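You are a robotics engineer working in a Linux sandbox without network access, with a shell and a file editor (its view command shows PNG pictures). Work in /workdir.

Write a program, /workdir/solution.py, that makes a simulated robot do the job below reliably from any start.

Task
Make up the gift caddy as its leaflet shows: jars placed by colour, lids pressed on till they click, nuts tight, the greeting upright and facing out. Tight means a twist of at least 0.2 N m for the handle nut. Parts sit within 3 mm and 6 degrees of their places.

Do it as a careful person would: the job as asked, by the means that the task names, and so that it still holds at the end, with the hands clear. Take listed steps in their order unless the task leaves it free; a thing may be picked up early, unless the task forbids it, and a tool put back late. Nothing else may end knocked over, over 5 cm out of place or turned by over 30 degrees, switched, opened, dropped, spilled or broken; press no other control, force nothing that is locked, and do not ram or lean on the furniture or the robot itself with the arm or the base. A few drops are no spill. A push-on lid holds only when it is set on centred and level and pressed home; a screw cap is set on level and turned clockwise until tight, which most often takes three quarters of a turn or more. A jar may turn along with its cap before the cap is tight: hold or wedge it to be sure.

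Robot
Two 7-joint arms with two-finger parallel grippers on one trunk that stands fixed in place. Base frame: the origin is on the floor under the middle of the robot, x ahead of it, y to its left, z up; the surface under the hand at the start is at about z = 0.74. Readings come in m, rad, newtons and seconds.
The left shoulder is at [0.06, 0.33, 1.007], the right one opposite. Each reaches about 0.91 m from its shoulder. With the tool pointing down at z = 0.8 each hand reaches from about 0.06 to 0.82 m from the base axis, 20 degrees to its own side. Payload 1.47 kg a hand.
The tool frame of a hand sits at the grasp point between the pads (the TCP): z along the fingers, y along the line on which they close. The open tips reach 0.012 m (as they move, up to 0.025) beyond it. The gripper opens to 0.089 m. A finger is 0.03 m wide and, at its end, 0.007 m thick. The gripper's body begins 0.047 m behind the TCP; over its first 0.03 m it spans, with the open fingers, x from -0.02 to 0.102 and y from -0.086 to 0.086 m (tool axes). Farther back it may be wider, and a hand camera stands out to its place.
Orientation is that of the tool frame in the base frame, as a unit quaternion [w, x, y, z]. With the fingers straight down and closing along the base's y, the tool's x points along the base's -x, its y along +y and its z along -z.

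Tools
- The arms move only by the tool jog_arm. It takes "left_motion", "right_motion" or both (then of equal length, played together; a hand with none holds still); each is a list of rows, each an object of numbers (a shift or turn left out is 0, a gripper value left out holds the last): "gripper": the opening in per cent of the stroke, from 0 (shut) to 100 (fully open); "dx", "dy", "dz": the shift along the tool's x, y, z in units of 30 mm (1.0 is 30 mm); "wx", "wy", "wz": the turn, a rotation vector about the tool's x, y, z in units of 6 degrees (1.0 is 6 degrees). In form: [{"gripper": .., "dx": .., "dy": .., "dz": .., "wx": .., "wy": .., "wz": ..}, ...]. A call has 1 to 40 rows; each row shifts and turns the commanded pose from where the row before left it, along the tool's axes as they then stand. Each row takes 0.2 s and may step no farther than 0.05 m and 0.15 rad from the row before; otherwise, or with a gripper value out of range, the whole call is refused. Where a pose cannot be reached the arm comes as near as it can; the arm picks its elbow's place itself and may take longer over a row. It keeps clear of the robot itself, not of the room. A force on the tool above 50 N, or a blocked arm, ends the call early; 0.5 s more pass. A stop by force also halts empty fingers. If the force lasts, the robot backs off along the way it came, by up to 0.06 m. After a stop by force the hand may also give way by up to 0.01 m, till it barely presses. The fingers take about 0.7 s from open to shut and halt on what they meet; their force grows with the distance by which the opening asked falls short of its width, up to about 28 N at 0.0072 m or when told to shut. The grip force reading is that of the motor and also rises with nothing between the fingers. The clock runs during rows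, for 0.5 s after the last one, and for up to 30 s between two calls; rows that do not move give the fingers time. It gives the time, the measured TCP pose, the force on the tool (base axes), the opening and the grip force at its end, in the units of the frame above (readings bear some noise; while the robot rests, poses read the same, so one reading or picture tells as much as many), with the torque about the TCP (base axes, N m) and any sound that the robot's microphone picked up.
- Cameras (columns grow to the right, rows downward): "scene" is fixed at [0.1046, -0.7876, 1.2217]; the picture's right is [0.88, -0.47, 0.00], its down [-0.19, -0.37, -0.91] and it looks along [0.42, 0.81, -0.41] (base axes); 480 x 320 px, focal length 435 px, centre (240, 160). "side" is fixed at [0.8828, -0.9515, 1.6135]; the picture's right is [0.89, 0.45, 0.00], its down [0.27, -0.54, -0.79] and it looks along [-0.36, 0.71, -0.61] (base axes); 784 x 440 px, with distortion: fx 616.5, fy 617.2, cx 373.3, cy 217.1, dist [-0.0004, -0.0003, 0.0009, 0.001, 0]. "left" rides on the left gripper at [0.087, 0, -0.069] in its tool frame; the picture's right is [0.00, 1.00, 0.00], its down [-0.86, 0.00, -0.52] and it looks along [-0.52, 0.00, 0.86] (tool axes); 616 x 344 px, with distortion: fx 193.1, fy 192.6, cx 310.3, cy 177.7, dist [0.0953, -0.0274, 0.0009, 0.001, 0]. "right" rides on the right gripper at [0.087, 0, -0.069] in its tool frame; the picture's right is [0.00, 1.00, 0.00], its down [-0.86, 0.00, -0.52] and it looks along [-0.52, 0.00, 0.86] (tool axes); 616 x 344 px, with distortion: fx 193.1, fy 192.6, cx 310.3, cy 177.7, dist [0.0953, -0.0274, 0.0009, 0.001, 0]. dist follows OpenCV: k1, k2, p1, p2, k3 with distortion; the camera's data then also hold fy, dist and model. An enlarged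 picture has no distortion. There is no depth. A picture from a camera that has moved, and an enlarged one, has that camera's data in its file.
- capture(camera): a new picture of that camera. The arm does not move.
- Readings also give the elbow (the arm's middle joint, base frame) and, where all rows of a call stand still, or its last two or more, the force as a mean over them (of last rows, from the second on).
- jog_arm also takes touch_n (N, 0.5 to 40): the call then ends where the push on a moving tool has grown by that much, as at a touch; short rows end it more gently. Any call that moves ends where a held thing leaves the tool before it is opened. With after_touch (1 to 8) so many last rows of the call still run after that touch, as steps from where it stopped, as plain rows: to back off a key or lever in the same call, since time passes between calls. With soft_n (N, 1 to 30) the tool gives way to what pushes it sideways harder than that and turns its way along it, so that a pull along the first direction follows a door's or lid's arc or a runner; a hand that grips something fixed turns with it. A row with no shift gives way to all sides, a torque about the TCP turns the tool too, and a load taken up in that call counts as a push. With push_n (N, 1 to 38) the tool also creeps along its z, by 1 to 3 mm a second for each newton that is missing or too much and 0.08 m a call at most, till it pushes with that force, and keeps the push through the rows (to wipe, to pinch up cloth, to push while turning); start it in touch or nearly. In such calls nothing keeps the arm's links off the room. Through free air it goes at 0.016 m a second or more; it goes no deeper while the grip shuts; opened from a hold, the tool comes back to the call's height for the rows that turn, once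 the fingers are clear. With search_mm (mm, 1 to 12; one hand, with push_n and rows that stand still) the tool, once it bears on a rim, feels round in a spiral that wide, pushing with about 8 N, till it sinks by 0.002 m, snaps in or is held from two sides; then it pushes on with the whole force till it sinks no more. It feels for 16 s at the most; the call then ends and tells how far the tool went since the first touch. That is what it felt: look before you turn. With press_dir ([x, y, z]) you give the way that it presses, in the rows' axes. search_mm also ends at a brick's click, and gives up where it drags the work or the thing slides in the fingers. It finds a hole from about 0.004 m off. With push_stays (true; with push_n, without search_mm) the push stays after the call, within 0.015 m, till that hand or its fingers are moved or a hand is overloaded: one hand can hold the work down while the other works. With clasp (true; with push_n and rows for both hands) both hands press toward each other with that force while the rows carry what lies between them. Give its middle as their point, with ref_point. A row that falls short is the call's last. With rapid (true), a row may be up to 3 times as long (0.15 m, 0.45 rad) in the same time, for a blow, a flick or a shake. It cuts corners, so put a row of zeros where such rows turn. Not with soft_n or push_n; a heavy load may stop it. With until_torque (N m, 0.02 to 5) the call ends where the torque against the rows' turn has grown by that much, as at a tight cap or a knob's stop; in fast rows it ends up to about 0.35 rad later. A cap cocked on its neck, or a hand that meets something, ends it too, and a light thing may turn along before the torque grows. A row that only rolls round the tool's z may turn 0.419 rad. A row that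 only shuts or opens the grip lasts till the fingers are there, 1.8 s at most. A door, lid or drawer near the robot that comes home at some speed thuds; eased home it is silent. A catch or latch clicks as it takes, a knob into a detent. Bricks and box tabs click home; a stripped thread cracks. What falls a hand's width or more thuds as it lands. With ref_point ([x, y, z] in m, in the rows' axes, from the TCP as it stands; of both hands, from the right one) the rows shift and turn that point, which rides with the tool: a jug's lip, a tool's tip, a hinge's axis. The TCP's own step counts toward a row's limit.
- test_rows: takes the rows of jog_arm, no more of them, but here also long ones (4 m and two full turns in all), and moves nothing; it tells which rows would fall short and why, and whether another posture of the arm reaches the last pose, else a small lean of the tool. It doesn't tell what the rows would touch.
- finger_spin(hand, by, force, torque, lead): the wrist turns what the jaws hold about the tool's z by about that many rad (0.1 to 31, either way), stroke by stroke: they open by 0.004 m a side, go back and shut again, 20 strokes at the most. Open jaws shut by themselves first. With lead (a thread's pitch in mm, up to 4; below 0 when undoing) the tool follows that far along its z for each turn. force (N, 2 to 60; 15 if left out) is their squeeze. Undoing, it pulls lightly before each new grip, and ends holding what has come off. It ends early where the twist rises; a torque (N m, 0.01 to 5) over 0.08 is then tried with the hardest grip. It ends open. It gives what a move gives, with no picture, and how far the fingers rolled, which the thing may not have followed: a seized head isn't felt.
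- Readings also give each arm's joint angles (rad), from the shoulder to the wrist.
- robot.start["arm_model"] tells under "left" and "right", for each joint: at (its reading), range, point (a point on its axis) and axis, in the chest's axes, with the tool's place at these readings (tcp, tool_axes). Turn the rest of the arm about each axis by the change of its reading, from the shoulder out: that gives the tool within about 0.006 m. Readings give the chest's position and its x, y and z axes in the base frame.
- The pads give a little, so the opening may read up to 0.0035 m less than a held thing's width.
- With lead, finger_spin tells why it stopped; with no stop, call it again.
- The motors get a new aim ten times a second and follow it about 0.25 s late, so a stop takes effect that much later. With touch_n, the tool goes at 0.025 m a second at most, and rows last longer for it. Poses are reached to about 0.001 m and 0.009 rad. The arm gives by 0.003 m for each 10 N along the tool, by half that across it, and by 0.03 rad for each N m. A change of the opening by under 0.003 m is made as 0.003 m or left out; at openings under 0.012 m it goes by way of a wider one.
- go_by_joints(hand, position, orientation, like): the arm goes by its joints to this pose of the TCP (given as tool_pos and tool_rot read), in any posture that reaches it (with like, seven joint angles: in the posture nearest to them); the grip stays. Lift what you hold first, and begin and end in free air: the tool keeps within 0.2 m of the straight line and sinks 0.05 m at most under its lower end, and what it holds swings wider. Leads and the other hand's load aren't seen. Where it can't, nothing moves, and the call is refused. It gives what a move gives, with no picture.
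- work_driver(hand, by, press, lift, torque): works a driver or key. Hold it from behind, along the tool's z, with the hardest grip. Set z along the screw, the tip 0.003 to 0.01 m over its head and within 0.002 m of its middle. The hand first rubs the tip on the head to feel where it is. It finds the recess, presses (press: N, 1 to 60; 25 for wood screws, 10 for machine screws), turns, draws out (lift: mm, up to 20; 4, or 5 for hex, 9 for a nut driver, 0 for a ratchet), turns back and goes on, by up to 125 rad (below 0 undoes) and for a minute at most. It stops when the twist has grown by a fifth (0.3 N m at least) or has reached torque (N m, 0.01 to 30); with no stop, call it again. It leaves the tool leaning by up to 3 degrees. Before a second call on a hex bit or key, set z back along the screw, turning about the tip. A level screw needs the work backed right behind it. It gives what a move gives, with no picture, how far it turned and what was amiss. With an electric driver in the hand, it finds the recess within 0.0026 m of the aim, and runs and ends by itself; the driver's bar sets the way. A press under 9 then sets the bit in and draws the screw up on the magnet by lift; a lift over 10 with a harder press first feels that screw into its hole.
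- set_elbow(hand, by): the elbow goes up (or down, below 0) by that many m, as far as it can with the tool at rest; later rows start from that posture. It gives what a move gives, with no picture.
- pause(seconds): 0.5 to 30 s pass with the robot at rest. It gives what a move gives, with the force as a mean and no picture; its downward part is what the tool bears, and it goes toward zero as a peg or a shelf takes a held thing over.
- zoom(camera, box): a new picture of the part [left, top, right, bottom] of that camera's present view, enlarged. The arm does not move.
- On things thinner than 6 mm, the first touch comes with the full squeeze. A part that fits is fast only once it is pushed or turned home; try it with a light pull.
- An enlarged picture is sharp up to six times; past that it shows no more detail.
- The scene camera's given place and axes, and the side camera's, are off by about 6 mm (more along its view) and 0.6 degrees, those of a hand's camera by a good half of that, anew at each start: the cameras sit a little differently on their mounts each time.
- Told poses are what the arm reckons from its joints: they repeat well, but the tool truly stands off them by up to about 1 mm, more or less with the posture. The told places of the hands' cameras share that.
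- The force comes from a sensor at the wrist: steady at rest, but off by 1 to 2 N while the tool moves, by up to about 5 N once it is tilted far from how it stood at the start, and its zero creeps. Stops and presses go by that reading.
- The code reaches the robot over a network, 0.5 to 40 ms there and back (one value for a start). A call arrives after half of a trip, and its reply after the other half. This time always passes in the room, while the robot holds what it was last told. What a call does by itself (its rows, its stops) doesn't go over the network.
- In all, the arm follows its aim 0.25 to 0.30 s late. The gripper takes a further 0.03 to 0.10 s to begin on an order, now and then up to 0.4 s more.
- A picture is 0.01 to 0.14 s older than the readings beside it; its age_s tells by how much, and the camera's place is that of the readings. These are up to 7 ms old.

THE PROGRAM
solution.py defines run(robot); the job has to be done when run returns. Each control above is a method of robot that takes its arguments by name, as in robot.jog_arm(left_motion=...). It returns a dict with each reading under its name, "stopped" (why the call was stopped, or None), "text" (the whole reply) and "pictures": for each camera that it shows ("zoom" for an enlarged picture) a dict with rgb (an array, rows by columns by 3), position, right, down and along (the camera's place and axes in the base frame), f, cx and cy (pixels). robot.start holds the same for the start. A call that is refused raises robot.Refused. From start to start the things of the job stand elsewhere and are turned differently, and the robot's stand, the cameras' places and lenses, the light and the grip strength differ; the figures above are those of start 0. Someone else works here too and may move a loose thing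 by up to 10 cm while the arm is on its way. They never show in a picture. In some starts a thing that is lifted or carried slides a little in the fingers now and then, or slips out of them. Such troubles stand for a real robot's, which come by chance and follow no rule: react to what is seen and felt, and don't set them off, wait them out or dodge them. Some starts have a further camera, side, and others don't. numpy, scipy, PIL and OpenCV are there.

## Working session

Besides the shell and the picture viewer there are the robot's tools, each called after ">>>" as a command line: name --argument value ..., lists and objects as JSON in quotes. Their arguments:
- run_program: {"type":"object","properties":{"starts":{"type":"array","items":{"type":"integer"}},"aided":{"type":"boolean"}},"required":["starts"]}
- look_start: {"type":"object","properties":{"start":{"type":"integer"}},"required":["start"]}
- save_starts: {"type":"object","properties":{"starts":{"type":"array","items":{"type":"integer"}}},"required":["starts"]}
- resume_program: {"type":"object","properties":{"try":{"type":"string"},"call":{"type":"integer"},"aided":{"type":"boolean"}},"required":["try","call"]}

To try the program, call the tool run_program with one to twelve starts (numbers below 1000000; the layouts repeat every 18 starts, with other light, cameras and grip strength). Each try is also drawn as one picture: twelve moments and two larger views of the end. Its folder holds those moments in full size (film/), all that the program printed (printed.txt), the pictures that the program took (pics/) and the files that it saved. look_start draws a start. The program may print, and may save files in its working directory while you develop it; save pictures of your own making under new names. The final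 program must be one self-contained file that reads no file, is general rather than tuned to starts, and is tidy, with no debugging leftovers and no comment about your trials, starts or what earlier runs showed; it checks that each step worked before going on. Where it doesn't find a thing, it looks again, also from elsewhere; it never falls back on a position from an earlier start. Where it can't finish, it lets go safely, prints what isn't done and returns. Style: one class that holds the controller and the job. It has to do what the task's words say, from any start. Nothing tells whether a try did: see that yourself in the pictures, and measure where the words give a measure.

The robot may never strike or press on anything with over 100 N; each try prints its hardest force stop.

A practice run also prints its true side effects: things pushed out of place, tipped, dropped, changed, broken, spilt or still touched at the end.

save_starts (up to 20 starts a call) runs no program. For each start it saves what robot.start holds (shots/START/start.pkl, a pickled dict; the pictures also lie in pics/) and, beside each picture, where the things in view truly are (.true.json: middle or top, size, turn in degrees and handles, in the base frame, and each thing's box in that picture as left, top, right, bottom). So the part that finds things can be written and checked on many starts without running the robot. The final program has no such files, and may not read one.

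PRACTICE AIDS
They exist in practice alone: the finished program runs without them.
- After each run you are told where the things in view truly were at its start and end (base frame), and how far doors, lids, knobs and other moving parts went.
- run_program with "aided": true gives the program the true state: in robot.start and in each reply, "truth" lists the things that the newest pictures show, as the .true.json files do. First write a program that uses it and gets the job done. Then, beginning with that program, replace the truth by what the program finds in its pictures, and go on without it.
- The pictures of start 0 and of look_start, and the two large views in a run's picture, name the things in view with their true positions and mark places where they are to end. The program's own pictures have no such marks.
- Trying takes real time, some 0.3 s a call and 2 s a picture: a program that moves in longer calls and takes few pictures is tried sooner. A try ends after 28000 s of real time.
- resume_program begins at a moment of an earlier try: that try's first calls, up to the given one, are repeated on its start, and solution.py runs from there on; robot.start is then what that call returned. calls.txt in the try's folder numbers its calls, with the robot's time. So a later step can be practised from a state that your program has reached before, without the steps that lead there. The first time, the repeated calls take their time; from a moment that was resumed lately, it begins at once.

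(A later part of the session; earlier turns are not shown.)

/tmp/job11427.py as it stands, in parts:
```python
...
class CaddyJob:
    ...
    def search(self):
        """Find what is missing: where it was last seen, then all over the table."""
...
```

```bash
cd /workdir; sed -n 55,232p src/p4_find.py
```

```text
    frames = np.asarray(frames)
    return coloured_share(model.painted, frames, views, blur) - 0.7 * coloured_share(model.beside, frames, views, blur)


def presence(model, views, places):
    """For each place, how much of the model's colours the views show round it (up to 1)."""
    hits, seen = np.zeros((2, len(places)))
    for view in views:
        local = carry(inverse(view.camera), places)
        pixels = project(view, local)
        width = int(view.f * min(model.half[0], 0.026) / np.linalg.norm(local.mean(0))) * 2 + 1
        weight = shown(view, pixels, 1) & (local[:, 2] > 0.02)
        mask = sum(tint(view, colour) for colour, _ in model.painted) * view.free
        hits += weight * sample(cv2.blur(np.minimum(mask, 1), (width, width)), pixels)
        seen += weight
    return hits / (seen + 0.2)


def climb(model, frame, views, step, angle):
    """Slide and turn the pose on its support till its colour agrees best. Returns it with its agreement."""
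    for _ in range(5):
        middle = carry(frame, model.middle)
        tries = [pose(middle + (x, y, 0)) @ spin(2, turned) @ pose(-middle) @ frame
                 for x, y, turned in product((0, -step, step), (0, -step, step), (0, -angle, angle) if angle else (0,))]
        scores = agreement(model, tries, views, step / 3)
        frame, step, angle = tries[scores.argmax()], step * 0.6, angle * 0.6
    return frame, scores.max()


def beyond(board, points):
    """How far each point lies outside the board, along the board's x and y."""
    return np.abs(carry(inverse(board), points)[..., :2]) - MODELS["board"].half[:2]


def support(board, points, overhang=0.0):
    """The height of what lies under each point: the board or the table."""
    return np.where(beyond(board, points).max(-1) < overhang, BOARD_TOP, TABLE_TOP) if board is not None else BOARD_TOP


def attitudes(kind):
    """The ways in which a thing of this kind rests on a level surface."""
    if kind in JARS:
        return [pose()] + [pose((0, 0, 0.026)) @ spin(2, yaw) @ spin(1, 90) for yaw in range(0, 180, 20)]
    yaws = {"board": range(-15, 16, 5), "caddy": range(0, 180, 10), "bar": range(0, 180, 5)}
    return [spin(2, yaw) for yaw in yaws.get(kind, (0,))]


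def candidates(kind, views, middle, reach, board, count=1):
    """Up to `count` poses near the middle where the views show such a thing, each with its agreement."""
    model = MODELS[kind]
    step = float(np.clip(0.2 * model.half[0], 0.004, 0.014))
    places = np.mgrid[-reach:reach:step, -reach:reach:step, :1].reshape(3, -1).T + np.r_[middle[:2], BOARD_TOP + model.middle[2]]
    places = places[presence(model, views, places) > 0.22]
    frames = np.zeros((0, 4, 4))
    for attitude in attitudes(kind):
        turned = np.tile(attitude, (len(places), 1, 1))
        turned[:, :2, 3] = places[:, :2] - carry(attitude, model.middle)[:2]
        turned[:, 2, 3] += support(board, places, 0.008)
        frames = np.vstack([frames, turned])
    scores = [score for first in range(0, len(frames), 2000)
              for score in agreement(model, frames[first:first + 2000], views, step / 2)]
    frames, found = frames[np.argsort(scores)[::-1]], []
    while len(frames) and len(found) < count:
        frame, score = climb(model, frames[0], views, step, 90 / len(attitudes(kind)) if len(attitudes(kind)) > 1 else 0)
        found.append((frame, score))
        middles = frames[:, :3, :3] @ model.middle + frames[:, :3, 3]
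        frames = frames[np.linalg.norm(middles - carry(frame, model.middle), axis=1) > 1.6 * model.half[:2].max()]
    return found


def tipped(model, frame, board):
    """The pose of a flat thing that has tipped over the board's edge onto the table, or None where it cannot."""
    outside = beyond(board, carry(frame, model.middle))
    axis = int(outside.argmax())
    outward = board[:3, axis] * np.sign(carry(inverse(board), frame[:3, 3])[axis])
    edge = board[:3, 3] + outward * MODELS["board"].half[axis]
    overhang = ((carry(frame, model.hull) - edge) @ outward).max()
    if outside.max() < -0.005 or overhang > 2 * model.half[0] + 0.02:
        return None
    angle = np.arcsin(min((BOARD_TOP - TABLE_TOP) / max(overhang, MM), 0.6))
    hinge = pose(edge, turn(np.cross(UP, outward) * angle)) @ pose(-edge)
    result = hinge @ lifted(frame, BOARD_TOP - frame[2, 3])
    return pose((carry(frame, model.middle) - carry(result, model.middle)) * (1, 1, 0)) @ result


def legibility(kind, frame, views, others):
    """How well the views bear out the print that the thing has at this pose: above 0 if more for than against.

    Print shows as changes of tone along its lines.
    """
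    total = 0.0
    for view, (sign, rows) in product(views, zip((1, -1), PRINT[kind])):
        points, normals = carry(frame, rows[:, :3]), rows[:, 3:] @ frame[:3, :3].T
        seen = ((unit(view.camera[:3, 3] - points) * normals).sum(1) > 0.4) & unhidden(view, points, others)
        along = 0.5 * MM * np.cross(frame[:3, 2], normals[seen])
        before, after = (sample(view.tone, project(view, carry(inverse(view.camera), points[seen] + step))) for step in (-along, along))
        total += sign * (np.clip(np.linalg.norm(after - before, axis=1) - 2 * view.grain, 0, 0.1) - 0.004).sum()
    return total


def right_way(kind, frame, views, others):
    """The pose turned so that the thing's print reads as the views show it; as it is, where they don't tell."""
    twins = [frame @ turned for turned in likenesses(kind)]
    scores = [legibility(kind, twin, views, others) + 0.1 * (twin is twins[0]) for twin in twins]
    print("READ", np.round(scores, 1), end=" ")  # DEV
    return twins[np.argmax(scores)]


def settle(kind, frame, views, others, board):
    """The exact pose of a thing that rests near the given pose, and the share of its edges that show there."""
    model = MODELS[kind]
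    outside = beyond(board, carry(frame, model.middle)).max()
    level = (4, 4, 0.3), (0.01, 0.01, 6)
    if kind in JARS:
        frame, found = fit_pose(model, frame, views, others, *level)
        return right_way(kind, frame, views, others) if lean(frame) > 45 else frame, found
    frame = pose(frame[:3, 3] * (1, 1, 0), spin(2, heading(frame)))
    fits = [fit_pose(model, lifted(frame, height), views, others, *level)
            for height, possible in ((BOARD_TOP, outside < 0.006), (TABLE_TOP, outside > 0.006)) if possible]
    leaning = tipped(model, lifted(frame, BOARD_TOP), board)
    if leaning is not None:
        fits.append(fit_pose(model, leaning, views, others, (4, 4, 1.5), (4, 4, 4)))
    return max(fits, key=lambda fit: np.nan_to_num(fit[1]))


def find_parts(views, wanted, middle, reach, others, board):
    """The loose parts near the middle, as (kind, pose), up to the wanted number of each kind."""
    found = []
    for group in ((*JARS, "lid"), ("bar", "nut")):
        taken = others + [(MODELS[kind], frame) for kind, frame in found]
        rest = [blinded(view, taken) for view in views]
        offers = []
        for kind in (kind for kind in group if wanted.get(kind)):
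            for frame, score in candidates(kind, rest, middle, reach, board, wanted[kind] + 1):
                if score > 0.22:
                    frame, share = settle(kind, frame, views, taken, board)
                    offers.append((score + np.nan_to_num(share), kind, frame))
        for quality, kind, frame in sorted(offers, key=lambda offer: -offer[0]):
            taken = others + [(MODELS[kind], frame) for kind, frame in found]
            if quality > 0.8 and sum(kind == other for other, _ in found) < wanted[kind] \
                    and gap(MODELS[kind], frame, taken) > -0.005:
                found.append((kind, frame))
    return found


def find_moved(model, frame, contents, views):
    """The pose of a thing that has been pushed aside with its contents (model, pose in its frame), and the share found."""
    def others(place):
        return [(other, place @ home) for other, home in contents]

    shifts = np.mgrid[-0.13:0.131:0.005, -0.13:0.131:0.005, :1].reshape(3, -1).T
    turned = [frame @ spin(2, yaw) for yaw in range(-45, 46, 3)]
    scores = np.zeros((len(turned), len(shifts)))
    for view, (i, place) in product(views, enumerate(turned)):
        points, tangents = (values[::6] for values in visible_edges(model, place, view, others(place)))
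        points = carry(inverse(view.camera), carry(place, points) + shifts[:, None]).astype(np.float32)
        if len(tangents):
            scores[i] += (edge_support(view, points, tangents @ (inverse(view.camera) @ place)[:3, :3].T, 2.5 * MM)
                          * shown(view, project(view, points))).sum(1)
    fits = []
    for _ in range(4):
        i, k = np.unravel_index(scores.argmax(), scores.shape)
        scores[max(i - 2, 0):i + 3, np.linalg.norm(shifts - shifts[k], axis=1) < 0.012] = -np.inf
        place = pose(shifts[k]) @ turned[i]
        fits.append(fit_pose(model, place, views, others(place), (5, 5, 0.01), (0.01, 0.01, 3), (5, 4, 3, 2, 1, 0.5)))
    print("MOVED", [round(f, 2) for _, f in fits])  # DEV
    return max(fits, key=lambda fit: np.nan_to_num(fit[1]))


def find_leaflet(views, board):
    """The pose of the leaflet that leans behind the board, or None."""
    frames = [board @ pose((x, y, TABLE_TOP - BOARD_TOP)) @ spin(2, yaw) @ spin(1, 29)
              for x in np.arange(0.17, 0.3, 0.012) for y in np.arange(-0.12, 0.22, 0.012) for yaw in range(-20, 21, 5)]
    model = MODELS["leaflet"]
    frame, score = climb(model, frames[agreement(model, frames, views, 0.006).argmax()], views, 0.008, 2)
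    return frame if score > 0.5 else None
```

```bash
cd /workdir; sed -n 236,256p src/p6_look.py; cat dev/ck.py dev/see.py dev/brief.sh dev/log.sh dev/off.py; ls runs | tail -15
```

```text
    def measure_load(self, hand, views):
        """Measure how the thing lies in the hand, from the hand's own view and others. Returns whether it has slid."""
        thing, tool = self.held[hand], views[0].tool
        others = self.obstacles() + [(hand_at(self.opening(each)), self.tool(each)) for each in HANDS]
        in_hand, found = fit_load(thing.model, tool, thing.in_hand, views, others)
        print("HELD", round(found, 2), show(in_hand, thing.in_hand), end=" ")  # DEV
        if found > 0.45:
            thing.in_hand = inverse(tool) @ right_way("plaque", tool @ in_hand, views, others) if thing.kind == "plaque" else in_hand
        slid = max(misplacement(thing.kind, thing.in_hand, inverse(thing.grasp.frame))) > (2.5 + 1.5 * thing.slides) * MM
        if slid:
            thing.slides += 1
            thing.grasp = Record(frame=inverse(thing.in_hand), width=thing.grasp.width, cost=0.0)
        return slid

    def sight(self, hand, thing, place):
        """Measure the held thing and what it goes into. Returns whether the plan for it still stands."""
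        anchor = place.anchor if place.anchor in (self.board, *self.racks) else self.caddy
        tool, goal = self.tool(hand), self.goal(place)
        load = [(thing.model, tool @ thing.in_hand)]
        both = np.vstack([carry(frame, thing.model.hull) for frame in (load[0][1], goal)])
# loadck(run,start,call) -> a FakeJob at that checkpoint (kinematic fake robot)
from fake import *
import __main__
for _n in ('Record',): setattr(__main__,_n,globals()[_n])
class U(pickle.Unpickler):
    def find_class(s,m,n):
        if n=='Record': return Record
        return super().find_class(m,n)
def loadck(run,s,call):
    d=f'/workdir/runs/{run}_start{s}'
    ck=U(open(f'{d}/ck_{call}.pkl','rb')).load(); start=ck.pop('start'); ck.pop('calls')
    L=pickle.load(open(d+'/log.pkl','rb')); now=[o for n,c,k,o in L if n<=call and 'left_tool_rot' in o][-1]
    r=Fake(start); r.st={**now,'stopped':None}; j=FakeJob(r); vars(j).update(ck); j.state=r.st; j.out=''
    for t in j.things: t.model=MODELS[t.kind]
    for t in (j.caddy,j.board,j.leaflet): t.model=MODELS[t.name]
    for step,told in zip(j.steps,STEPS):
        for pl,(k,h,e) in zip(step,told): pl.home,pl.entry=h,e*MM
    r.attach(j); r.aim=dict(j.aim); return j
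from off import *
# see.py run start cols idx... [r]  (r = raw)
raw=sys.argv[-1]=='r'; a=sys.argv[1:-1] if raw else sys.argv[1:]
V=runviews(a[0],a[1],set(map(int,a[3:])))
sheet([label(V[int(i)].rgb[...,::-1].copy() if raw else drawworld(V[int(i)]),f'{i} c{V[int(i)].call}') for i in a[3:]],int(a[2]))
#!/bin/bash
# brief.sh prefix : only the main events
for d in /workdir/runs/$1*; do echo "== $d"; python3 - $d/printed.txt <<'P'
import re,sys
out=''
for l in open(sys.argv[1]):
    for m in re.finditer(r'CK (\d+) PLAN ([\d.]+) (.*? \d+) (l|r)\w+ (\d+)|LEG [\d.]+ \w+ (handover|rest)|(Setback: .*)|DONE (\D+\d+) \[ *([\d.]+) +([\d.]+) *\]|(Not in place.*)|(END [\d.]+ \d+)|(CENTRE .*True)|(FOUND .*)|(STUDY)|(Traceback|Error.*)|(LOWER stopped.*?\[\S+ \S+ (?:[4-9]|\d\d)\.)',l):
        g=m.groups()
        if g[0]: out+=f" #{g[0]}:{g[2].replace(' divider','').replace(' jar','').replace(' ','')}{g[3]}{'' if g[4]=='180' else g[4]}"
        elif g[5]: out+='>'+g[5][:4]
        elif g[6]: out+='\n  '+g[6][:110]+'\n  '
        elif g[7]: out+=f"={g[8]}/{g[9]}"
        elif g[12]: out+=' CENTRE'
        elif g[13]: out+=' '+re.sub(r'array|[(),.]','',g[13])
        elif g[14]: out+=' S'
        elif g[16]: out+=' BUMP'
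        else: out+='\n'+m.group(0)
print(out)
P
done
#!/bin/bash
# log.sh NNN_startS [from-regex] [lines] : the printed text, compact
grep -v '^ *$' /workdir/runs/$1/printed.txt | sed 's/-0\.0\b/0/g; s/\b0\.0\b/0/g; s/stopped in //; s/ALIGN \([0-9.]*\)[^]]*\]/A\1/g' | awk -v r="${2:-.}" '$0~r{f=1} f' | head -${3:-40} | cut -c1-${W:-230}
import glob,pickle,sys,json,time
sys.path.insert(0,'/workdir/dev')
import truth as _t
for _f in sorted(glob.glob('/workdir/src/p[1-4]*.py')): exec(compile(open(_f).read(),_f,'exec'))
import os; _t2='/tmp/job%d.py'%os.getpid(); open(_t2,'w').write(''.join(open(_f).read() for _f in sorted(glob.glob('/workdir/src/p[5-9]*.py'))))
exec(compile(open(_t2).read(),_t2,'exec'))
def show(a,b): return str(np.r_[(a[:3, 3] - b[:3, 3]) * 1e3, np.degrees(turn_vector(a @ inverse(b)))].round(1).tolist()).replace(',', '')
def rundir(s): return [d for d in sorted(glob.glob(f'/workdir/runs/*_start{s}')) if d.split('/')[-1][:3] in('009','010','011')][-1]
def views(s,tags=None,hand=None,mounts=None):
    out=[]; D=pickle.load(open(rundir(s)+'/views.pkl','rb')); G={d['hand']:white_balance(d['rgb']) for d in D if d['tag']=='wide'}
    for d in D:
        if (tags and d['tag'] not in tags) or (hand and d['hand']!=hand): continue
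        v=make_view(d,d['hand'],d['tool'],mounts[d['hand']] if mounts else MOUNT,d['opening'],G[d['hand']]); v.tag=d['tag']; v.hand=d['hand']; out.append(v)
    return out
truth=_t.load
def draw(v,items,k=1,img=None):
    im=cv2.resize((v.rgb if img is None else img)[...,::-1].copy(),None,fx=k,fy=k,interpolation=cv2.INTER_CUBIC)
    for it in items:
        m,fr=it[:2]; col=it[2] if len(it)>2 else (255,255,0)
        p,_=visible_edges(m,fr,v,[])
        for q in (project(v,carry(inverse(v.camera)@fr,p))+.5)*k-.5: im[min(int(round(q[1])),im.shape[0]-1),min(int(round(q[0])),im.shape[1]-1)]=col
    return im
def sheet(ims,cols,name='a'):
    h=max(i.shape[0] for i in ims); w=max(i.shape[1] for i in ims); out=[]
    for i in ims:
        c=np.zeros((h,w,3),np.uint8); c[:i.shape[0],:i.shape[1]]=i if i.ndim==3 else i[...,None]; out.append(c)
    while len(out)%cols: out.append(out[0]*0)
    cv2.imwrite(f'/workdir/dev/{name}.png',np.vstack([np.hstack(out[i:i+cols]) for i in range(0,len(out),cols)]))
def label(im,t): cv2.putText(im,str(t),(4,14),0,.5,(255,255,0),1); return im

def true_caddy(s):
    t=[t for t in truth(s) if 'caddy' in t['name']][0]
    return pose(np.array(t['centre'])-[0,0,.073])@spin(2,t['yaw']+90)@pose((.0045,0,0))
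def err(a,b):
    d=inverse(b)@a; return np.r_[(a[:3,3]-b[:3,3])*1e3,np.degrees(turn_vector(d))].round(1)
np.set_printoptions(suppress=True,linewidth=200)
def runviews(run,s,only=None):
    d=glob.glob(f'/workdir/runs/{run}_start{s}')[0]; D=pickle.load(open(d+'/views.pkl','rb')); fs=sorted(glob.glob(d+'/pics/*_zoom.png'),key=lambda f:int(f.split('/')[-1].split('_')[0]))
    fs=fs[len(fs)-len(D):]; out=[None]
    for f,e in zip(fs,D):
        if only and len(out) not in only: out.append(None); continue
        v=make_view({**e,'rgb':cv2.imread(f)[...,::-1].copy()},e['hand'],e['tool'],e['mount'],e['opening'],e['gains']); v.world=e['world']; v.held=e['held']; v.opening=e['opening']; v.call=e.get('call'); out.append(v)
    return out
def kind_of(n): return n if n in MODELS else n.rsplit(' ',1)[0]
def drawworld(v,k=1):
    it=[(MODELS[kind_of(n)],f) for n,f in v.world.items() if f is not None and not (v.held and v.held[0]==n)]
    if v.held: it.append((MODELS[kind_of(v.held[0])],v.tool@v.held[1],(0,255,0)))
    return draw(v,it,k)
031_start8
032_start8
033_start8
034_start1
034_start10
034_start13
034_start14
034_start17
034_start2
034_start20
034_start22
034_start3
034_start4
034_start7
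034_start9
```

```bash
cd /workdir; W=330 dev/log.sh 034_start3 'PLAN.* bar' 24; echo; W=330 dev/log.sh 034_start4 'PLAN.* bar' 20
```

```text
PLAN 1312.6 bar 15 right 180 0.4
[282] CONFIRM bar 15 0.96 [0.3 0.1 0 0 0 -0.2]
[283] CONFIRM bar 15 0.98 [-0.1 0.4 0 0 0 0.1]
GRIP right bar 15 24.0 [-0.1 0 0.2 0.2 0.1 0.2]
CK 782 LEG 1346.8 right place
[284] [285] TRACK 0.83 [-0.3 1.0 -0.3 0 0 -0.2] [286] [287] A0.83 HELD 0.9 [-1.5 0.1 1.1 -0.1 -0.2 0] ARRIVE [0.1 0.1 0.4 0 -0.2 0.2] LOWER row 8 ( [0.3 0.4 20.8 0 -0.2 0.2] [-1.6, 0.4, 1.1]
[288] [289] TRACK 0.86 [0.2 0.1 0 0 0 0] [290] [291] A0.82 HELD 0.88 [0 -0.1 0.1 0 0 0] ARRIVE [0.5 0.1 -0.1 0 0.1 0] LOWER row 8 ( [0.3 -0.5 19.8 0 0.1 0] [-1.1, -0.5, 0]
[292] [293] TRACK 0.85 [0 -0.1 0.1 0 0 0] [294] [295] A0.82 HELD 0.9 [-0.1 0 0 0.1 0 0] ARRIVE [-0.3 0.2 0.2 0 0 0] LOWER row 8 ( [0.3 0.1 20.4 0 0 -0.2] [-1.2, 0.4, 0.1]
[296] [297] TRACK 0.85 [0.1 0.3 -0.1 0 0 0] [298] [299] A0.82 HELD 0.89 [-0.5 0 0 0 0 0] ARRIVE [0.1 0.2 -0.1 -0.2 0 -0.2] LOWER row 8 ( [0 -0.4 19.8 0 0.1 0] [-1.6, 0.1, 0]
[300] [301] TRACK 0.85 [-0.1 0 -0.1 0 0 0] [302] [303] A0.83 HELD 0.89 [0.6 0 0 0 0.1 0] ARRIVE [0.4 0.5 0.2 -0.2 0 -0.2] LOWER row 8 ( [0.6 0.3 20.7 0 0 -0.2] [-1.4, 0.6, 0.1]
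[304] [305] TRACK 0.86 [-0.1 0 0.4 0 0 0] [306] [307] A0.83 HELD 0.9 [-0.3 0 0.1 0 0 0] ARRIVE [-0.1 0.4 -0.4 0.2 0 0] LOWER row 8 ( [0.1 0.6 20.3 0 0 0] [-1.5, 0.7, 0.7]
[308] [309] TRACK 0.85 [-0.2 0 -0.3 0 0 0] [310] [311] A0.82 HELD 0.9 [-0.1 0 -0.1 0 0 0] ARRIVE [0.5 0.2 0.4 0.1 0.1 0] LOWER row 8 ( [0.4 0 20.5 -0.1 0.1 0] [-1.5, 0.5, 0.8]
[312] [313] TRACK 0.88 [0.1 -0.3 0 0 0 0] [314] [315] A0.84 HELD 0.89 [0 0 0 0 0 0] ARRIVE [0 -0.4 0.2 0 0.2 0] LOWER row 17  [0.1 -0.2 -0.2 0 0.2 0] [-1.1, 0.7, 0.1]
[316] [317] TRACK 0.84 [0.2 0.4 0 0 0 0] [318] [319] A0.8 CONFIRM bar 15 0.91 [0.4 -0.1 -0.7 0.1 0.2 0]
CK 844 DONE bar 15 [2.8 0.9] [0.3 -2.7 -0.8 0.1 0.2 0]
CK 844 [320] [321] [322] [323]   LOC nut 0.68 0.95 0 679 [ 391.8 -184.2  759. ] 0 True
  LOC nut 0.5 0.92 2.4 931 [ 391.6 -184.3  762.2] 177 False
STUDY nut 16 [-0.7 -0.4 0 0 0 0]
CK 855 [324] [325] [326] [327]   LOC nut 0.71 0.95 0 678 [ 387. -118.  759.] 0 True
  LOC nut 0.52 0.93 3.2 929 [ 386.9 -118.1  762.4] 179 False
STUDY nut 17 [0.1 0.5 0 0 0 0]
CK 865 PLAN 1440.9 nut 17 right 180 0.6
[328] CONFIRM nut 17 0.81 [0.1 0.1 0 0 0 0]
[329] CONFIRM nut 17 0.72 [0.6 0.6 0 0 0 0]

PLAN 1208.1 bar 15 right 180 2.4
[243] CONFIRM bar 15 0.91 [-0.5 0.5 0 0 0 0]
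[244] CONFIRM bar 15 0.92 [0.1 0.8 0 0 0 0]
GRIP right bar 15 25.1 [-0.4 0 -1.0 0 0.1 -0.1]
CK 710 LEG 1243.8 right place
[245] [246] TRACK 0.86 [-0.3 0 -0.1 0 0 -0.3] [247] [248] A0.83 HELD 0.57 [-0.8 0.2 -2.0 0.1 -0.1 0.1] ARRIVE [0.5 -0.1 -0.1 -0.1 0 0] LOWER row 10  [0.6 0.6 12.1 -0.1 -0.2 -0.1] [0.6, 0.7, -0.9]
[249] [250] TRACK 0.86 [-0.1 -0.2 0 0 0 0.1] [251] [252] A0.83 HELD 0.61 [0.2 0.3 -1.6 0.3 0.1 0] CK 722 LEG 1256.4 right place
[253] [254] TRACK 0.85 [0.2 0.1 -0.1 0 0 -0.1] [255] [256] A0.84 HELD 0.63 [0 0.1 -0.4 0.3 0 0] ARRIVE [0 0.4 0.2 0 0.1 0.1] LOWER row 10  [0.6 0.8 13.3 -0.1 0 0.1] [-0.3, 0.3, -0.6]
[257] [258] TRACK 0.81 [-0.6 -0.2 0.1 0 0 0.1] [259] [260] A0.83 HELD 0.63 [0 0 0.2 0.3 0 0] ARRIVE [0.1 0 0 0 -0.1 0] LOWER row 14  [0.7 0.5 4.3 0.2 -0.1 -0.1] [0.2, -0.1, -0.2]
[261] [262] TRACK 0.78 [0 0.2 -0.2 0 0 0] [263] [264] A0.81 CONFIRM bar 15 0.88 [-0.6 -0.3 0.1 0 0.4 0.1]
CK 742 DONE bar 15 [1.1 0.5] [0 1.0 0.4 0 0.3 0.1]
CK 742 [265] [266] [267] [268]   LOC nut 0.66 0.96 0 679 [ 345.1 -320.3  759. ] 0 True
  LOC nut 0.51 0.95 2.5 931 [ 345.3 -320.3  762.2] 177 False
STUDY nut 16 [-0.8 0.3 0 0 0 0]
CK 753 PLAN 1294.7 nut 17 right 180 0.8
[269] CONFIRM nut 17 0.75 [0 0.8 0 0 0 0]
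[270] CONFIRM nut 17 0.79 [0 0.3 0 0 0 0]
GRIP right nut 17 26.7 [0.1 -0.2 -0.3 0.1 0.1 0.1]
CK 761 LEG 1313.7 right place
Setback: the nut slipped out
```

```bash
cd /workdir; ls runs/034_start3 | grep -v '^ck_' ; ls runs/034_start3/film | head -30; python3 dev/see.py 034 3 2 284 285 286 287
```

```text
calls.txt
film
film.png
log.pkl
pics
printed.txt
solution.py
views.pkl
00_0s.png
01_53s.png
02_119s.png
03_189s.png
04_303s.png
05_466s.png
06_713s.png
07_884s.png
08_1097s.png
09_1351s.png
10_1756s.png
11_2150s.png
```

View /workdir/dev/a.png

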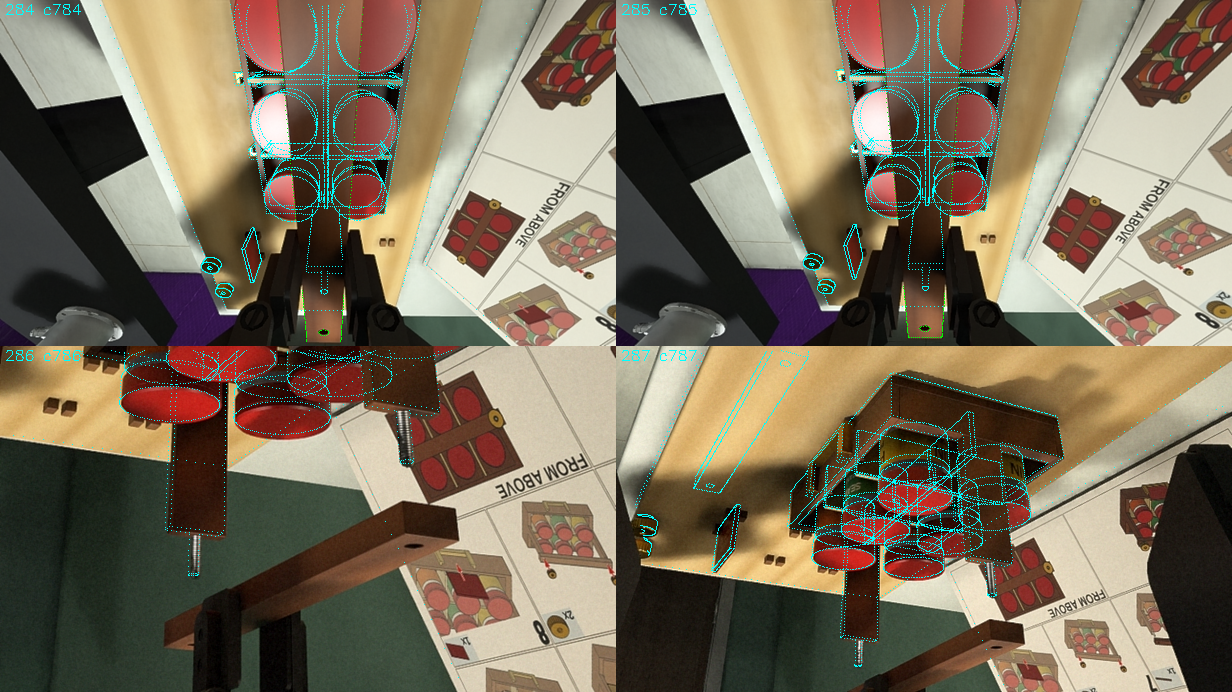

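```bash
cd /workdir; W=300 dev/log.sh 034_start17 'PLAN.* bar' 22; echo; cat > dev/bumps.py <<'E'
import re,sys,glob,numpy as np
np.set_printoptions(suppress=True,linewidth=200)
rows={}
for d in sorted(glob.glob(f'/workdir/runs/{sys.argv[1]}_*')):
    kind=None; first=True
    for l in open(d+'/printed.txt'):
        m=re.search(r'GRIP \w+ (.*?) \d+ ',l)
        if m: kind=m.group(1); first=True; acc=np.zeros(6); tr=np.zeros(6); n=0
        for m in re.finditer(r'TRACK [\d.]+ \[(.*?)\].*?HELD ([\d.]+) \[(.*?)\]',l):
            acc=acc+np.array(m.group(3).split(),float); tr=tr+np.array(m.group(1).split(),float)
        m=re.search(r'LOWER .*?\[(.*?)\]',l)
        if m and kind:
            z=float(m.group(1).split()[2])
            if first: rows.setdefault(kind.split()[-1] if 'jar' in kind else kind,[]).append((d.split('start')[-1],acc.copy(),tr.copy(),z))
            first=False
for k,v in rows.items():
    a=np.array([r[1] for r in v]); ok=np.abs(a[:,:3]).max(1)<4
    print(k,len(v),'held mean',a[ok].mean(0).round(1),'sd',a[ok].std(0).round(1))
    if k not in('jar','lid'):
        for r in v: print('   ',r[0],r[1].round(1)[[0,1,2,4]],'track',r[2].round(1)[[0,1,5]],r[3], 'BUMP' if r[3]>9 else '')
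E
python3 dev/bumps.py 034
```

```text
PLAN 993.3 bar 15 left 180 2.1
[243] CONFIRM bar 15 0.93 [-0.5 -0.1 0 0 0 0]
[244] CONFIRM bar 15 0.9 [0.8 -0.3 0 0 0 0.1]
GRIP left bar 15 24.2 [-0.3 -0.2 -0.1 0.3 0.1 -0.2]
CK 617 LEG 1010.6 left place
[245] [246] TRACK 0.76 [2.6 -1.1 -0.3 0 0 1.5] [247] [248] A0.38 HELD 0.83 [0 -0.1 -1.4 0.4 -0.8 -0.1] CK 623 LEG 1017.6 left place
[249] [250] TRACK 0.74 [-0.1 0.1 -0.1 0 0 0] [251] [252] A0.36 HELD 0.81 [0.4 0 -0.2 0.1 0 -0.1] ARRIVE [-0.8 0 0.4 0.2 -0.2 -0.1] ARRIVE [0.3 0.4 0.6 0 -0.3 0] LOWER row 7 ( [-0.2 0.4 21.7 0 -0.1 0] [0.2, 0, 1.0]
[253] [254] TRACK 0.77 [0.1 0.2 0.2 0 0 0] [255] [256] A0.35 HELD 0.78 [0.1 0 0.5 -0.1 -0.1 -0.1] ARRIVE [0 0 -0.4 -0.1 -0.1 0.2] LOWER row 7 ( [-0.1 -0.2 20.9 -0.1 0 0.2] [0.2, 0.3, 1.2]
[257] [258] TRACK 0.76 [-0.1 -0.3 -0.1 0 0 0] [259] [260] A0.36 HELD 0.75 [0.3 0 0.1 -0.1 0 -0.1] ARRIVE [0.3 0.7 -0.1 -0.1 0 0] ARRIVE [-0.4 -0.4 -0.5 -0.1 0 -0.1] LOWER row 8 ( [0.2 0 21.0 -0.1 0 -0.1] [0.6, -0.2, 0.8]
[261] [262] TRACK 0.74 [0 0.2 0 0 0 0] [263] [264] A0.36 HELD 0.76 [-0.1 0 0.2 0 -0.1 0] ARRIVE [0.3 0.4 -0.2 -0.1 0.2 0.2] LOWER row 8 ( [0.3 0.2 20.9 -0.1 0 0.2] [0.4, -0.2, 1.3]
[265] [266] TRACK 0.75 [-0.1 -0.2 0.1 0 0 0] [267] [268] A0.36 HELD 0.76 [-0.1 0 -0.1 0 0 0] ARRIVE [0.4 0.3 -0.1 -0.1 0.1 -0.2] LOWER row 7 ( [0.9 0.4 20.8 -0.1 0 -0.2] [0.3, 0.2, 0.8]
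[269] [270] TRACK 0.76 [-0.1 0.2 0 0 0 0] [271] [272] A0.38 HELD 0.74 [0.1 0 0 0 0 0] ARRIVE [1.0 0.6 -0.1 -0.1 0.3 0.1] ARRIVE [-0.1 0.1 0.2 -0.3 -0.1 -0.2] LOWER row 8 ( [0.9 0.4 20.7 -0.3 -0.1 -0.2] [0.6, -0.1, 1.1]
[273] [274] TRACK 0.72 [0.1 0 0 0 0 0] [275] [276] A0.37 HELD 0.74 [-0.1 0 0.1 0 -0.1 0] ARRIVE [0.7 0.1 -0.3 0.1 -0.1 0] ARRIVE [0.6 0.2 -0.1 0.1 -0.1 0] LOWER row 8 ( [1.5 0.3 20.6 0.1 0 0] [0.3, -0.1, 1.1]
[277] [278] TRACK 0.77 [0.3 -0.1 -0.1 0 0 0] [279] [280] A0.37 HELD 0.73 [0 0 -0.1 0 0 0] ARRIVE [1.3 0.3 -0.2 0 0 0] ARRIVE [0.2 -0.2 0.1 0 0 0] LOWER row 8 ( [1.6 -0.1 20.8 0 0 0] [0.7, -0.5, 1.0]
Setback: the bar does not go in
[281] [282] [283] [284] [285] [286] TRACK 0.51 [0.6 1.8 0.2 0 0 0] [287] [288] [289] MOVED [np.float64(0.87), np.float64(0.54), np.float64(0.57), np.float64(0.46)]
CK 714 LEG 1132.4 left place
[290] [291] TRACK 0.79 [-1.4 -1.7 0 0 0 0] [292] [293] A0.76 HELD 0.81 [-0.4 0.1 1.8 0 -2.5 0.2] CK 725 LEG 1157.6 left place
[294] [295] TRACK 0.84 [0.4 0 0 0 0 -0.1] [296] [297] A0.76 HELD 0.82 [0.2 0 0.2 0.3 -0.2 0] ARRIVE [0.5 -0.4 0.1 -0.3 0 -0.1] LOWER row 17  [0.2 -0.1 0.8 -0.2 0 -0.1] [0.8, -0.2, 0.8]
[298] [299] TRACK 0.86 [0 0.1 0.2 0 0 0] [300] [301] A0.75 CONFIRM bar 15 0.85 [-0.4 0.4 0.2 0.4 0.1 -0.1]
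CK 738 DONE bar 15 [0.3 0.4] [-0.2 0 0 0.4 0.1 0]
CK 738 [302] [303] [304] [305]   LOC nut 0.26 0.56 1.3 680 [ 508.3 -268.4  752.2] 31 False

short divider 24 held mean [ 0.1  0.2  0.3 -0.1 -0.1  0.1] sd [0.4 0.2 0.4 0.1 0.1 0.1]
    1 [-0.9  0.2 -0.3 -0.1] track [-0.1 -0.2  0. ] -0.1 
    1 [-0.2  0.2  0.5 -0.2] track [0.4 0.1 0. ] -0.4 
    10 [-0.2  0.3  0.2 -0.3] track [ 0.7 -0.3  0. ] 0.1 
    10 [0.3 0.3 0.8 0.1] track [ 0.5  0.3 -0.1] -0.5 
    13 [-0.2  0.4  0.3  0.1] track [ 0.  -0.1  0. ] -0.6 
    13 [0.3 0.3 0.3 0.2] track [ 0.6  0.  -0.1] 0.6 
    14 [ 0.1  0.3  0.4 -0.2] track [0.1 0.1 0.1] -0.4 
    14 [0.2 0.2 0.6 0. ] track [0.1 0.5 0.1] -0.2 
    17 [ 0.2  0.1 -0.6 -0.2] track [-0.2  0.1  0. ] 0.7 
    17 [-0.5  0.   0.5 -0.3] track [-0.4 -0.5 -0.1] 0.0 
    2 [0.5 0.3 1.2 0.1] track [ 0.1 -0.2  0.1] -0.2 
    2 [-0.5  0.3  0.3  0. ] track [0.3 0.3 0. ] -0.3 
    20 [ 0.1  0.3  0.9 -0.1] track [ 0.1 -0.1  0.1] 25.2 BUMP
    20 [0.4 0.3 0.3 0.1] track [0.4 0.5 0. ] -0.2 
    22 [ 0.3  0.  -0.3 -0.3] track [0.2 0.  0. ] 0.3 
    22 [ 0.   0.   0.2 -0.2] track [-0.1  0.3  0. ] -0.1 
    3 [ 0.5  0.   0.3 -0.1] track [ 0.1 -0.2  0.1] 0.4 
    3 [-0.9  0.1 -0.1  0. ] track [ 0.2  0.2 -0.1] -0.3 
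    4 [ 0.1  0.  -0.1 -0.2] track [0.4 0.5 0.1] 0.0 
    4 [ 0.8 -0.1  0.2 -0.1] track [-0.1  0.8 -0.1] 0.2 
    7 [0.5 0.  0.8 0.1] track [0.1 0.3 0. ] -0.5 
    7 [0.1 0.1 0.7 0. ] track [0.2 0.7 0. ] -1.1 
    9 [-0.1  0.5  0.4  0.1] track [ 0.3 -0.1  0. ] -0.6 
    9 [0.7 0.4 0.6 0. ] track [0.5 0.3 0. ] -0.1 
long divider 13 held mean [-0.4  0.2 -0.1 -0.2 -0.2  0.1] sd [0.7 0.3 1.2 0.2 0.1 0.1]
    1 [-0.3 -0.1 -0.2 -0.2] track [ 0.  -1.1  0. ] -0.9 
    10 [ 0.   0.3 -0.2 -0.1] track [-0.3  0.7  0. ] 25.4 BUMP
    13 [-1.5  0.6 -0.8 -0.5] track [-0.1  0.4  0. ] 25.3 BUMP
    14 [-0.9  0.4  5.4 -0.2] track [-0.3  0.5  0.1] 0.4 
    17 [ 0.7 -0.2  0.6  0. ] track [-0.7 -0.3  0.1] 0.3 
    17 [0.3 0.1 1.4 0. ] track [-0.1  0.   0.2] -0.6 
    2 [-0.4  0.6 -0.9 -0.2] track [0.  0.2 0. ] 0.1 
    20 [-0.7  0.6 -0.8 -0.1] track [-0.4  0.6  0. ] 25.4 BUMP
    22 [ 0.   0.  -1.7 -0.2] track [-0.8  0.3  0. ] 0.7 
    3 [ 0.2  0.  -0.7 -0.2] track [-0.4  0.   0. ] 0.2 
    4 [-0.7  0.1  3.2 -0.1] track [-0.5  0.1  0.1] 0.8 
    7 [-2.  -0.1  0.   0. ] track [-0.1 -0.1  0.1] 26.6 BUMP
    9 [ 0.   0.4 -0.7 -0.3] track [-0.3  0.4  0. ] 0.2 
jar 80 held mean [ 0.2 -0.1 -0.6  0.  -0.4  0. ] sd [0.5 0.2 0.7 0.1 0.3 0. ]
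lid 61 held mean [-0.1 -0.   0.4 -0.   0.2  0. ] sd [0.5 0.1 0.6 0.1 0.9 0. ]
bar 10 held mean [-0.1 -0.   0.2  0.1 -0.1 -0. ] sd [0.6 0.1 1.1 0.2 0.3 0.1]
    1 [0.6 0.  0.9 0.2] track [ 0.2 -0.1  0. ] -0.3 
    10 [ 0.3 -0.1  0.6 -0.1] track [-0.2 -0.1  0. ] -0.3 
    13 [-0.2 -0.2  0.7  0. ] track [-0.2 -0.1  0. ] -0.5 
    14 [0.6 0.  1.  0.1] track [ 0.4 -1.2 -0.3] -0.4 
    17 [ 0.4 -0.1 -1.6 -0.8] track [ 2.5 -1.   1.5] 21.7 BUMP
    22 [-0.1  0.  -0.5 -0.1] track [-0.1  0.2 -0.3] 0.3 
    3 [-1.5  0.1  1.1 -0.2] track [-0.3  1.  -0.2] 20.8 BUMP
    4 [-0.8  0.2 -2.  -0.1] track [-0.3  0.  -0.3] 12.1 BUMP
    7 [0.  0.  1.3 0.2] track [ 0.  -0.1  0. ] -0.8 
    9 [-0.3  0.1  0.4 -0.1] track [ 1.4 -1.2 -0.5] -0.2 
nut 24 held mean [-0.3  0.   0.5 -0.   0.9  0. ] sd [0.7 0.1 0.6 0.  0.7 0. ]
    1 [0. 0. 0. 0.] track [0. 0. 0.] 0.1 
    1 [-1.5  0.   1.3  1.3] track [-0.1 -0.7 -0.1] 5.0 
    1 [0. 0. 0. 0.] track [0. 0. 0.] -0.2 
    1 [-0.2  0.   0.2  0.5] track [ 0.3  0.  -0.3] 6.3 
    10 [-0.1  0.1  1.2  1.5] track [ 1.3  1.2 -0.3] 6.0 
    10 [-1.3  0.1  1.9  1.7] track [ 0.5  1.  -0.2] 6.6 
    13 [1.3 0.  0.7 0.4] track [ 1.  -0.2 -0.5] 6.6 
    13 [0. 0. 0. 0.] track [0. 0. 0.] -0.1 
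    13 [ 0.3 -0.1  0.  -0.1] track [-0.8  0.   0.6] 6.5 
    14 [-1.2  0.1  0.9  1.1] track [0.1 0.9 0.1] 5.1 
    14 [-1.   0.1  0.7  1.4] track [ 0.2 -1.1 -0.2] 5.3 
    17 [0.  0.1 1.  2. ] track [ 0.6 -0.4 -0.1] 6.4 
    17 [0. 0. 0. 0.] track [0. 0. 0.] -1.0 
    17 [0. 0. 0. 0.] track [0. 0. 0.] -0.9 
    22 [-0.2  0.   0.8  1.1] track [0.  0.2 0.1] 6.3 
    22 [0.  0.  0.  0.3] track [-0.5  1.  -0.2] 6.3 
    3 [-1.5  0.   0.4  1.7] track [-0.1 -0.3  0. ] 5.3 
    3 [0. 0. 0. 0.] track [0. 0. 0.] 1.4 
    3 [-1.  -0.1  1.6  1.8] track [ 0.7 -1.5  0.2] 5.3 
    4 [ 0.   0.  -0.1  0.9] track [-0.2 -0.1  0.1] 6.9 
    4 [-0.8 -0.1  0.2  1.2] track [ 0.1  0.8 -0.3] 5.4 
    7 [-0.5 -0.1  0.2  1.6] track [-0.8  0.1 -0.3] 5.5 
    9 [-0.3  0.2  0.3  1.4] track [-0.5  0.1  0. ] 6.3 
    9 [ 0.7  0.2 -0.3  1.1] track [0.4 0.9 0. ] 6.6 
plaque 9 held mean [ 0.2  0.3 -0.5 -0.1  0.3  0.1] sd [0.5 0.3 0.5 0.2 0.4 0.2]
    1 [ 0.4  0.5  0.1 -0.5] track [-0.4  0.7  0. ] -2.7 
    10 [ 0.2  0.  -0.8  0. ] track [1.  0.2 0. ] 0.1 
    10 [-0.3  0.  -0.5  0. ] track [ 0.   0.4 -0.2] 0.3 
    13 [-0.3  0.6 -0.5  0.5] track [-0.3 -0.9 -0.7] -2.2 
    14 [-0.1  0.2 -1.6  0.6] track [ 0.  -0.3 -0.3] -1.6 
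    22 [-0.1 -0.1  0.2  0.5] track [-0.8  0.2 -0.1] 18.6 BUMP
    3 [ 0.1  0.2 -0.2  0.2] track [-1.2  1.  -0.2] -2.3 
    4 [ 1.   0.2 -0.5  0.2] track [-0.7  0.4  0. ] -2.5 
    9 [ 1.2  0.7 -0.9  1.2] track [-0.2  0.4  0. ] -1.6 
```

```bash
cd /workdir; grep -n 'TRACK\|PRESS\|CENTRE\|DONE lid\|PLAN.*lid' runs/034_start17/printed.txt | sed 's/-0\.0\b/0/g; s/\b0\.0\b/0/g' | awk '/PLAN.*lid/{f=1} f' | grep -o 'TRACK [0-9.]* \[[^]]*\]\|ALIGN [0-9.]*\|PRESS.*\|CENTRE.*\|PLAN.*' | head -70 | tr '\n' ' ' | sed 's/PLAN/\nPLAN/g' | cut -c1-700; echo; cat runs/034_start*/printed.txt | grep -o 'ALIGN [0-9.]*' | awk '{printf "%.1f\n",$2}' | sort | uniq -c
```

```text
PLAN 647.6 lid 12 left 180 0.7 TRACK 0.88 [0.2 -0.5 -0.5 0 0 0] ALIGN 0.62 TRACK 0.9 [0.1 0.2 0.1 0 0 -0.1] ALIGN 0.67 PRESS None [-4.7 2.3 -16.0 0 0 0] [-0.3 0.3 -1.4 -0.5 -0.8 0] [-0.2  0.7 20. ] snap TRACK 0.88 [0.3 0 -0.4 0 0 0.1] ALIGN 0.65 
PLAN 697.1 lid 9 left 180 0.8 TRACK 0.75 [0 0.5 0.4 0 0 0.1] ALIGN 0.67 PRESS None [-5.9 1.7 -16.0 0 0 0] [-0.1 0.6 0.1 -0.5 -0.9 -0.1] [-0.9  1.3 21.4] snap TRACK 0.79 [0.1 0.1 -0.4 0 0 0] ALIGN 0.69 
PLAN 737.2 lid 10 left 180 0.7 TRACK 0.78 [-0.1 -0.7 0.7 0 0 0] ALIGN 0.62 PRESS None [-5.1 2.5 -20.0 0 0 0] [-0.6 -0.1 -0.7 -0.1 -1.2 0] [-1.6  0.3 24.2] snap TRACK 0.88 [-0.4 0.1 -0.4 0 0 0] ALIGN 0.67 
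PLAN 779.7 lid 11 left 180 1.0 TRACK 0.87 [0.5 -0.2 0.3 0 0 0] ALIGN 0.65 PRESS None [-4.1 1.6 -16.0 0 0 0] [-0.6 0 -0.3 -0.1 -0.7 0.2] [-2.1  1.6 19.9] snap TRACK 0.79 [-0.3 -0.1 -0.3 0 0 0] ALIGN 0.64 
PLAN 821.2 lid 14 left 180 1.3 TRACK 0.77 [0.2 0.7 0.4 0 0 0] ALIGN 0.68 TRACK 0.69 [-0.2 0.2 -0.3 0 0 -0.1] ALIGN 0.65 PRESS None [-4.5 1.7 -20.0 0 0 0] [-0.8 0.1 -0.3 -0.4 -1.1 -0.2] [-0.8  1.1 20.5] snap TRACK 0.74 [-0.1 -0.4 0.1 0 0 0.1] ALIGN 0.68 
PLAN 872.4 lid 13 left 180 0.7 TRACK 0.72 [0.3 -0.8 0 0 0 0] ALIGN 0.59 PRESS None [-2.9 1.5 -12.0 0 0 0] [-0.5 -0.3 -0.1 -0.2 -0.5 -0.3] [-1.  -0.4 14.3] snap TRACK 0.83 [-0.2 0.3 0.1 0 0 -0.1] ALIGN 0.64 TRACK 0.87 [-0.1 0.4 0.1 0 0 0.1] CENTRE [-0.   0.1 -0. ] False CENTRE [-1.  -0.6 -0. ] False CENTRE [-0.9  0.4 -0. ] False CENTRE [-1.2  0.3 -0. ] False CENTRE [-1.3  1.8 -0. ] True CENTRE [-0.2  0.7 -0. ] False TRACK 0.87 [0.1 0 0 0 0 0] CENTRE [ 0.2  0.  -0. ] False CENTRE [-0.9 -0.5 -0. ] False CENTRE [-0.7  0.1 -0. ] False CENTRE [-1.1 -0.2 -0. ] False CENTRE [-0.4 -0.  -0. ] False CENTRE [-0.   0.3 -0. ] False TRACK 0.76 [2.6 -1.1 -0.3 0 0 1.5] ALIGN 0.38 TRACK 0.74 [-0.1 0.1 -0.1 0 

      1 0.3
      8 0.4
     14 0.6
     81 0.7
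    312 0.8
     91 0.9
```

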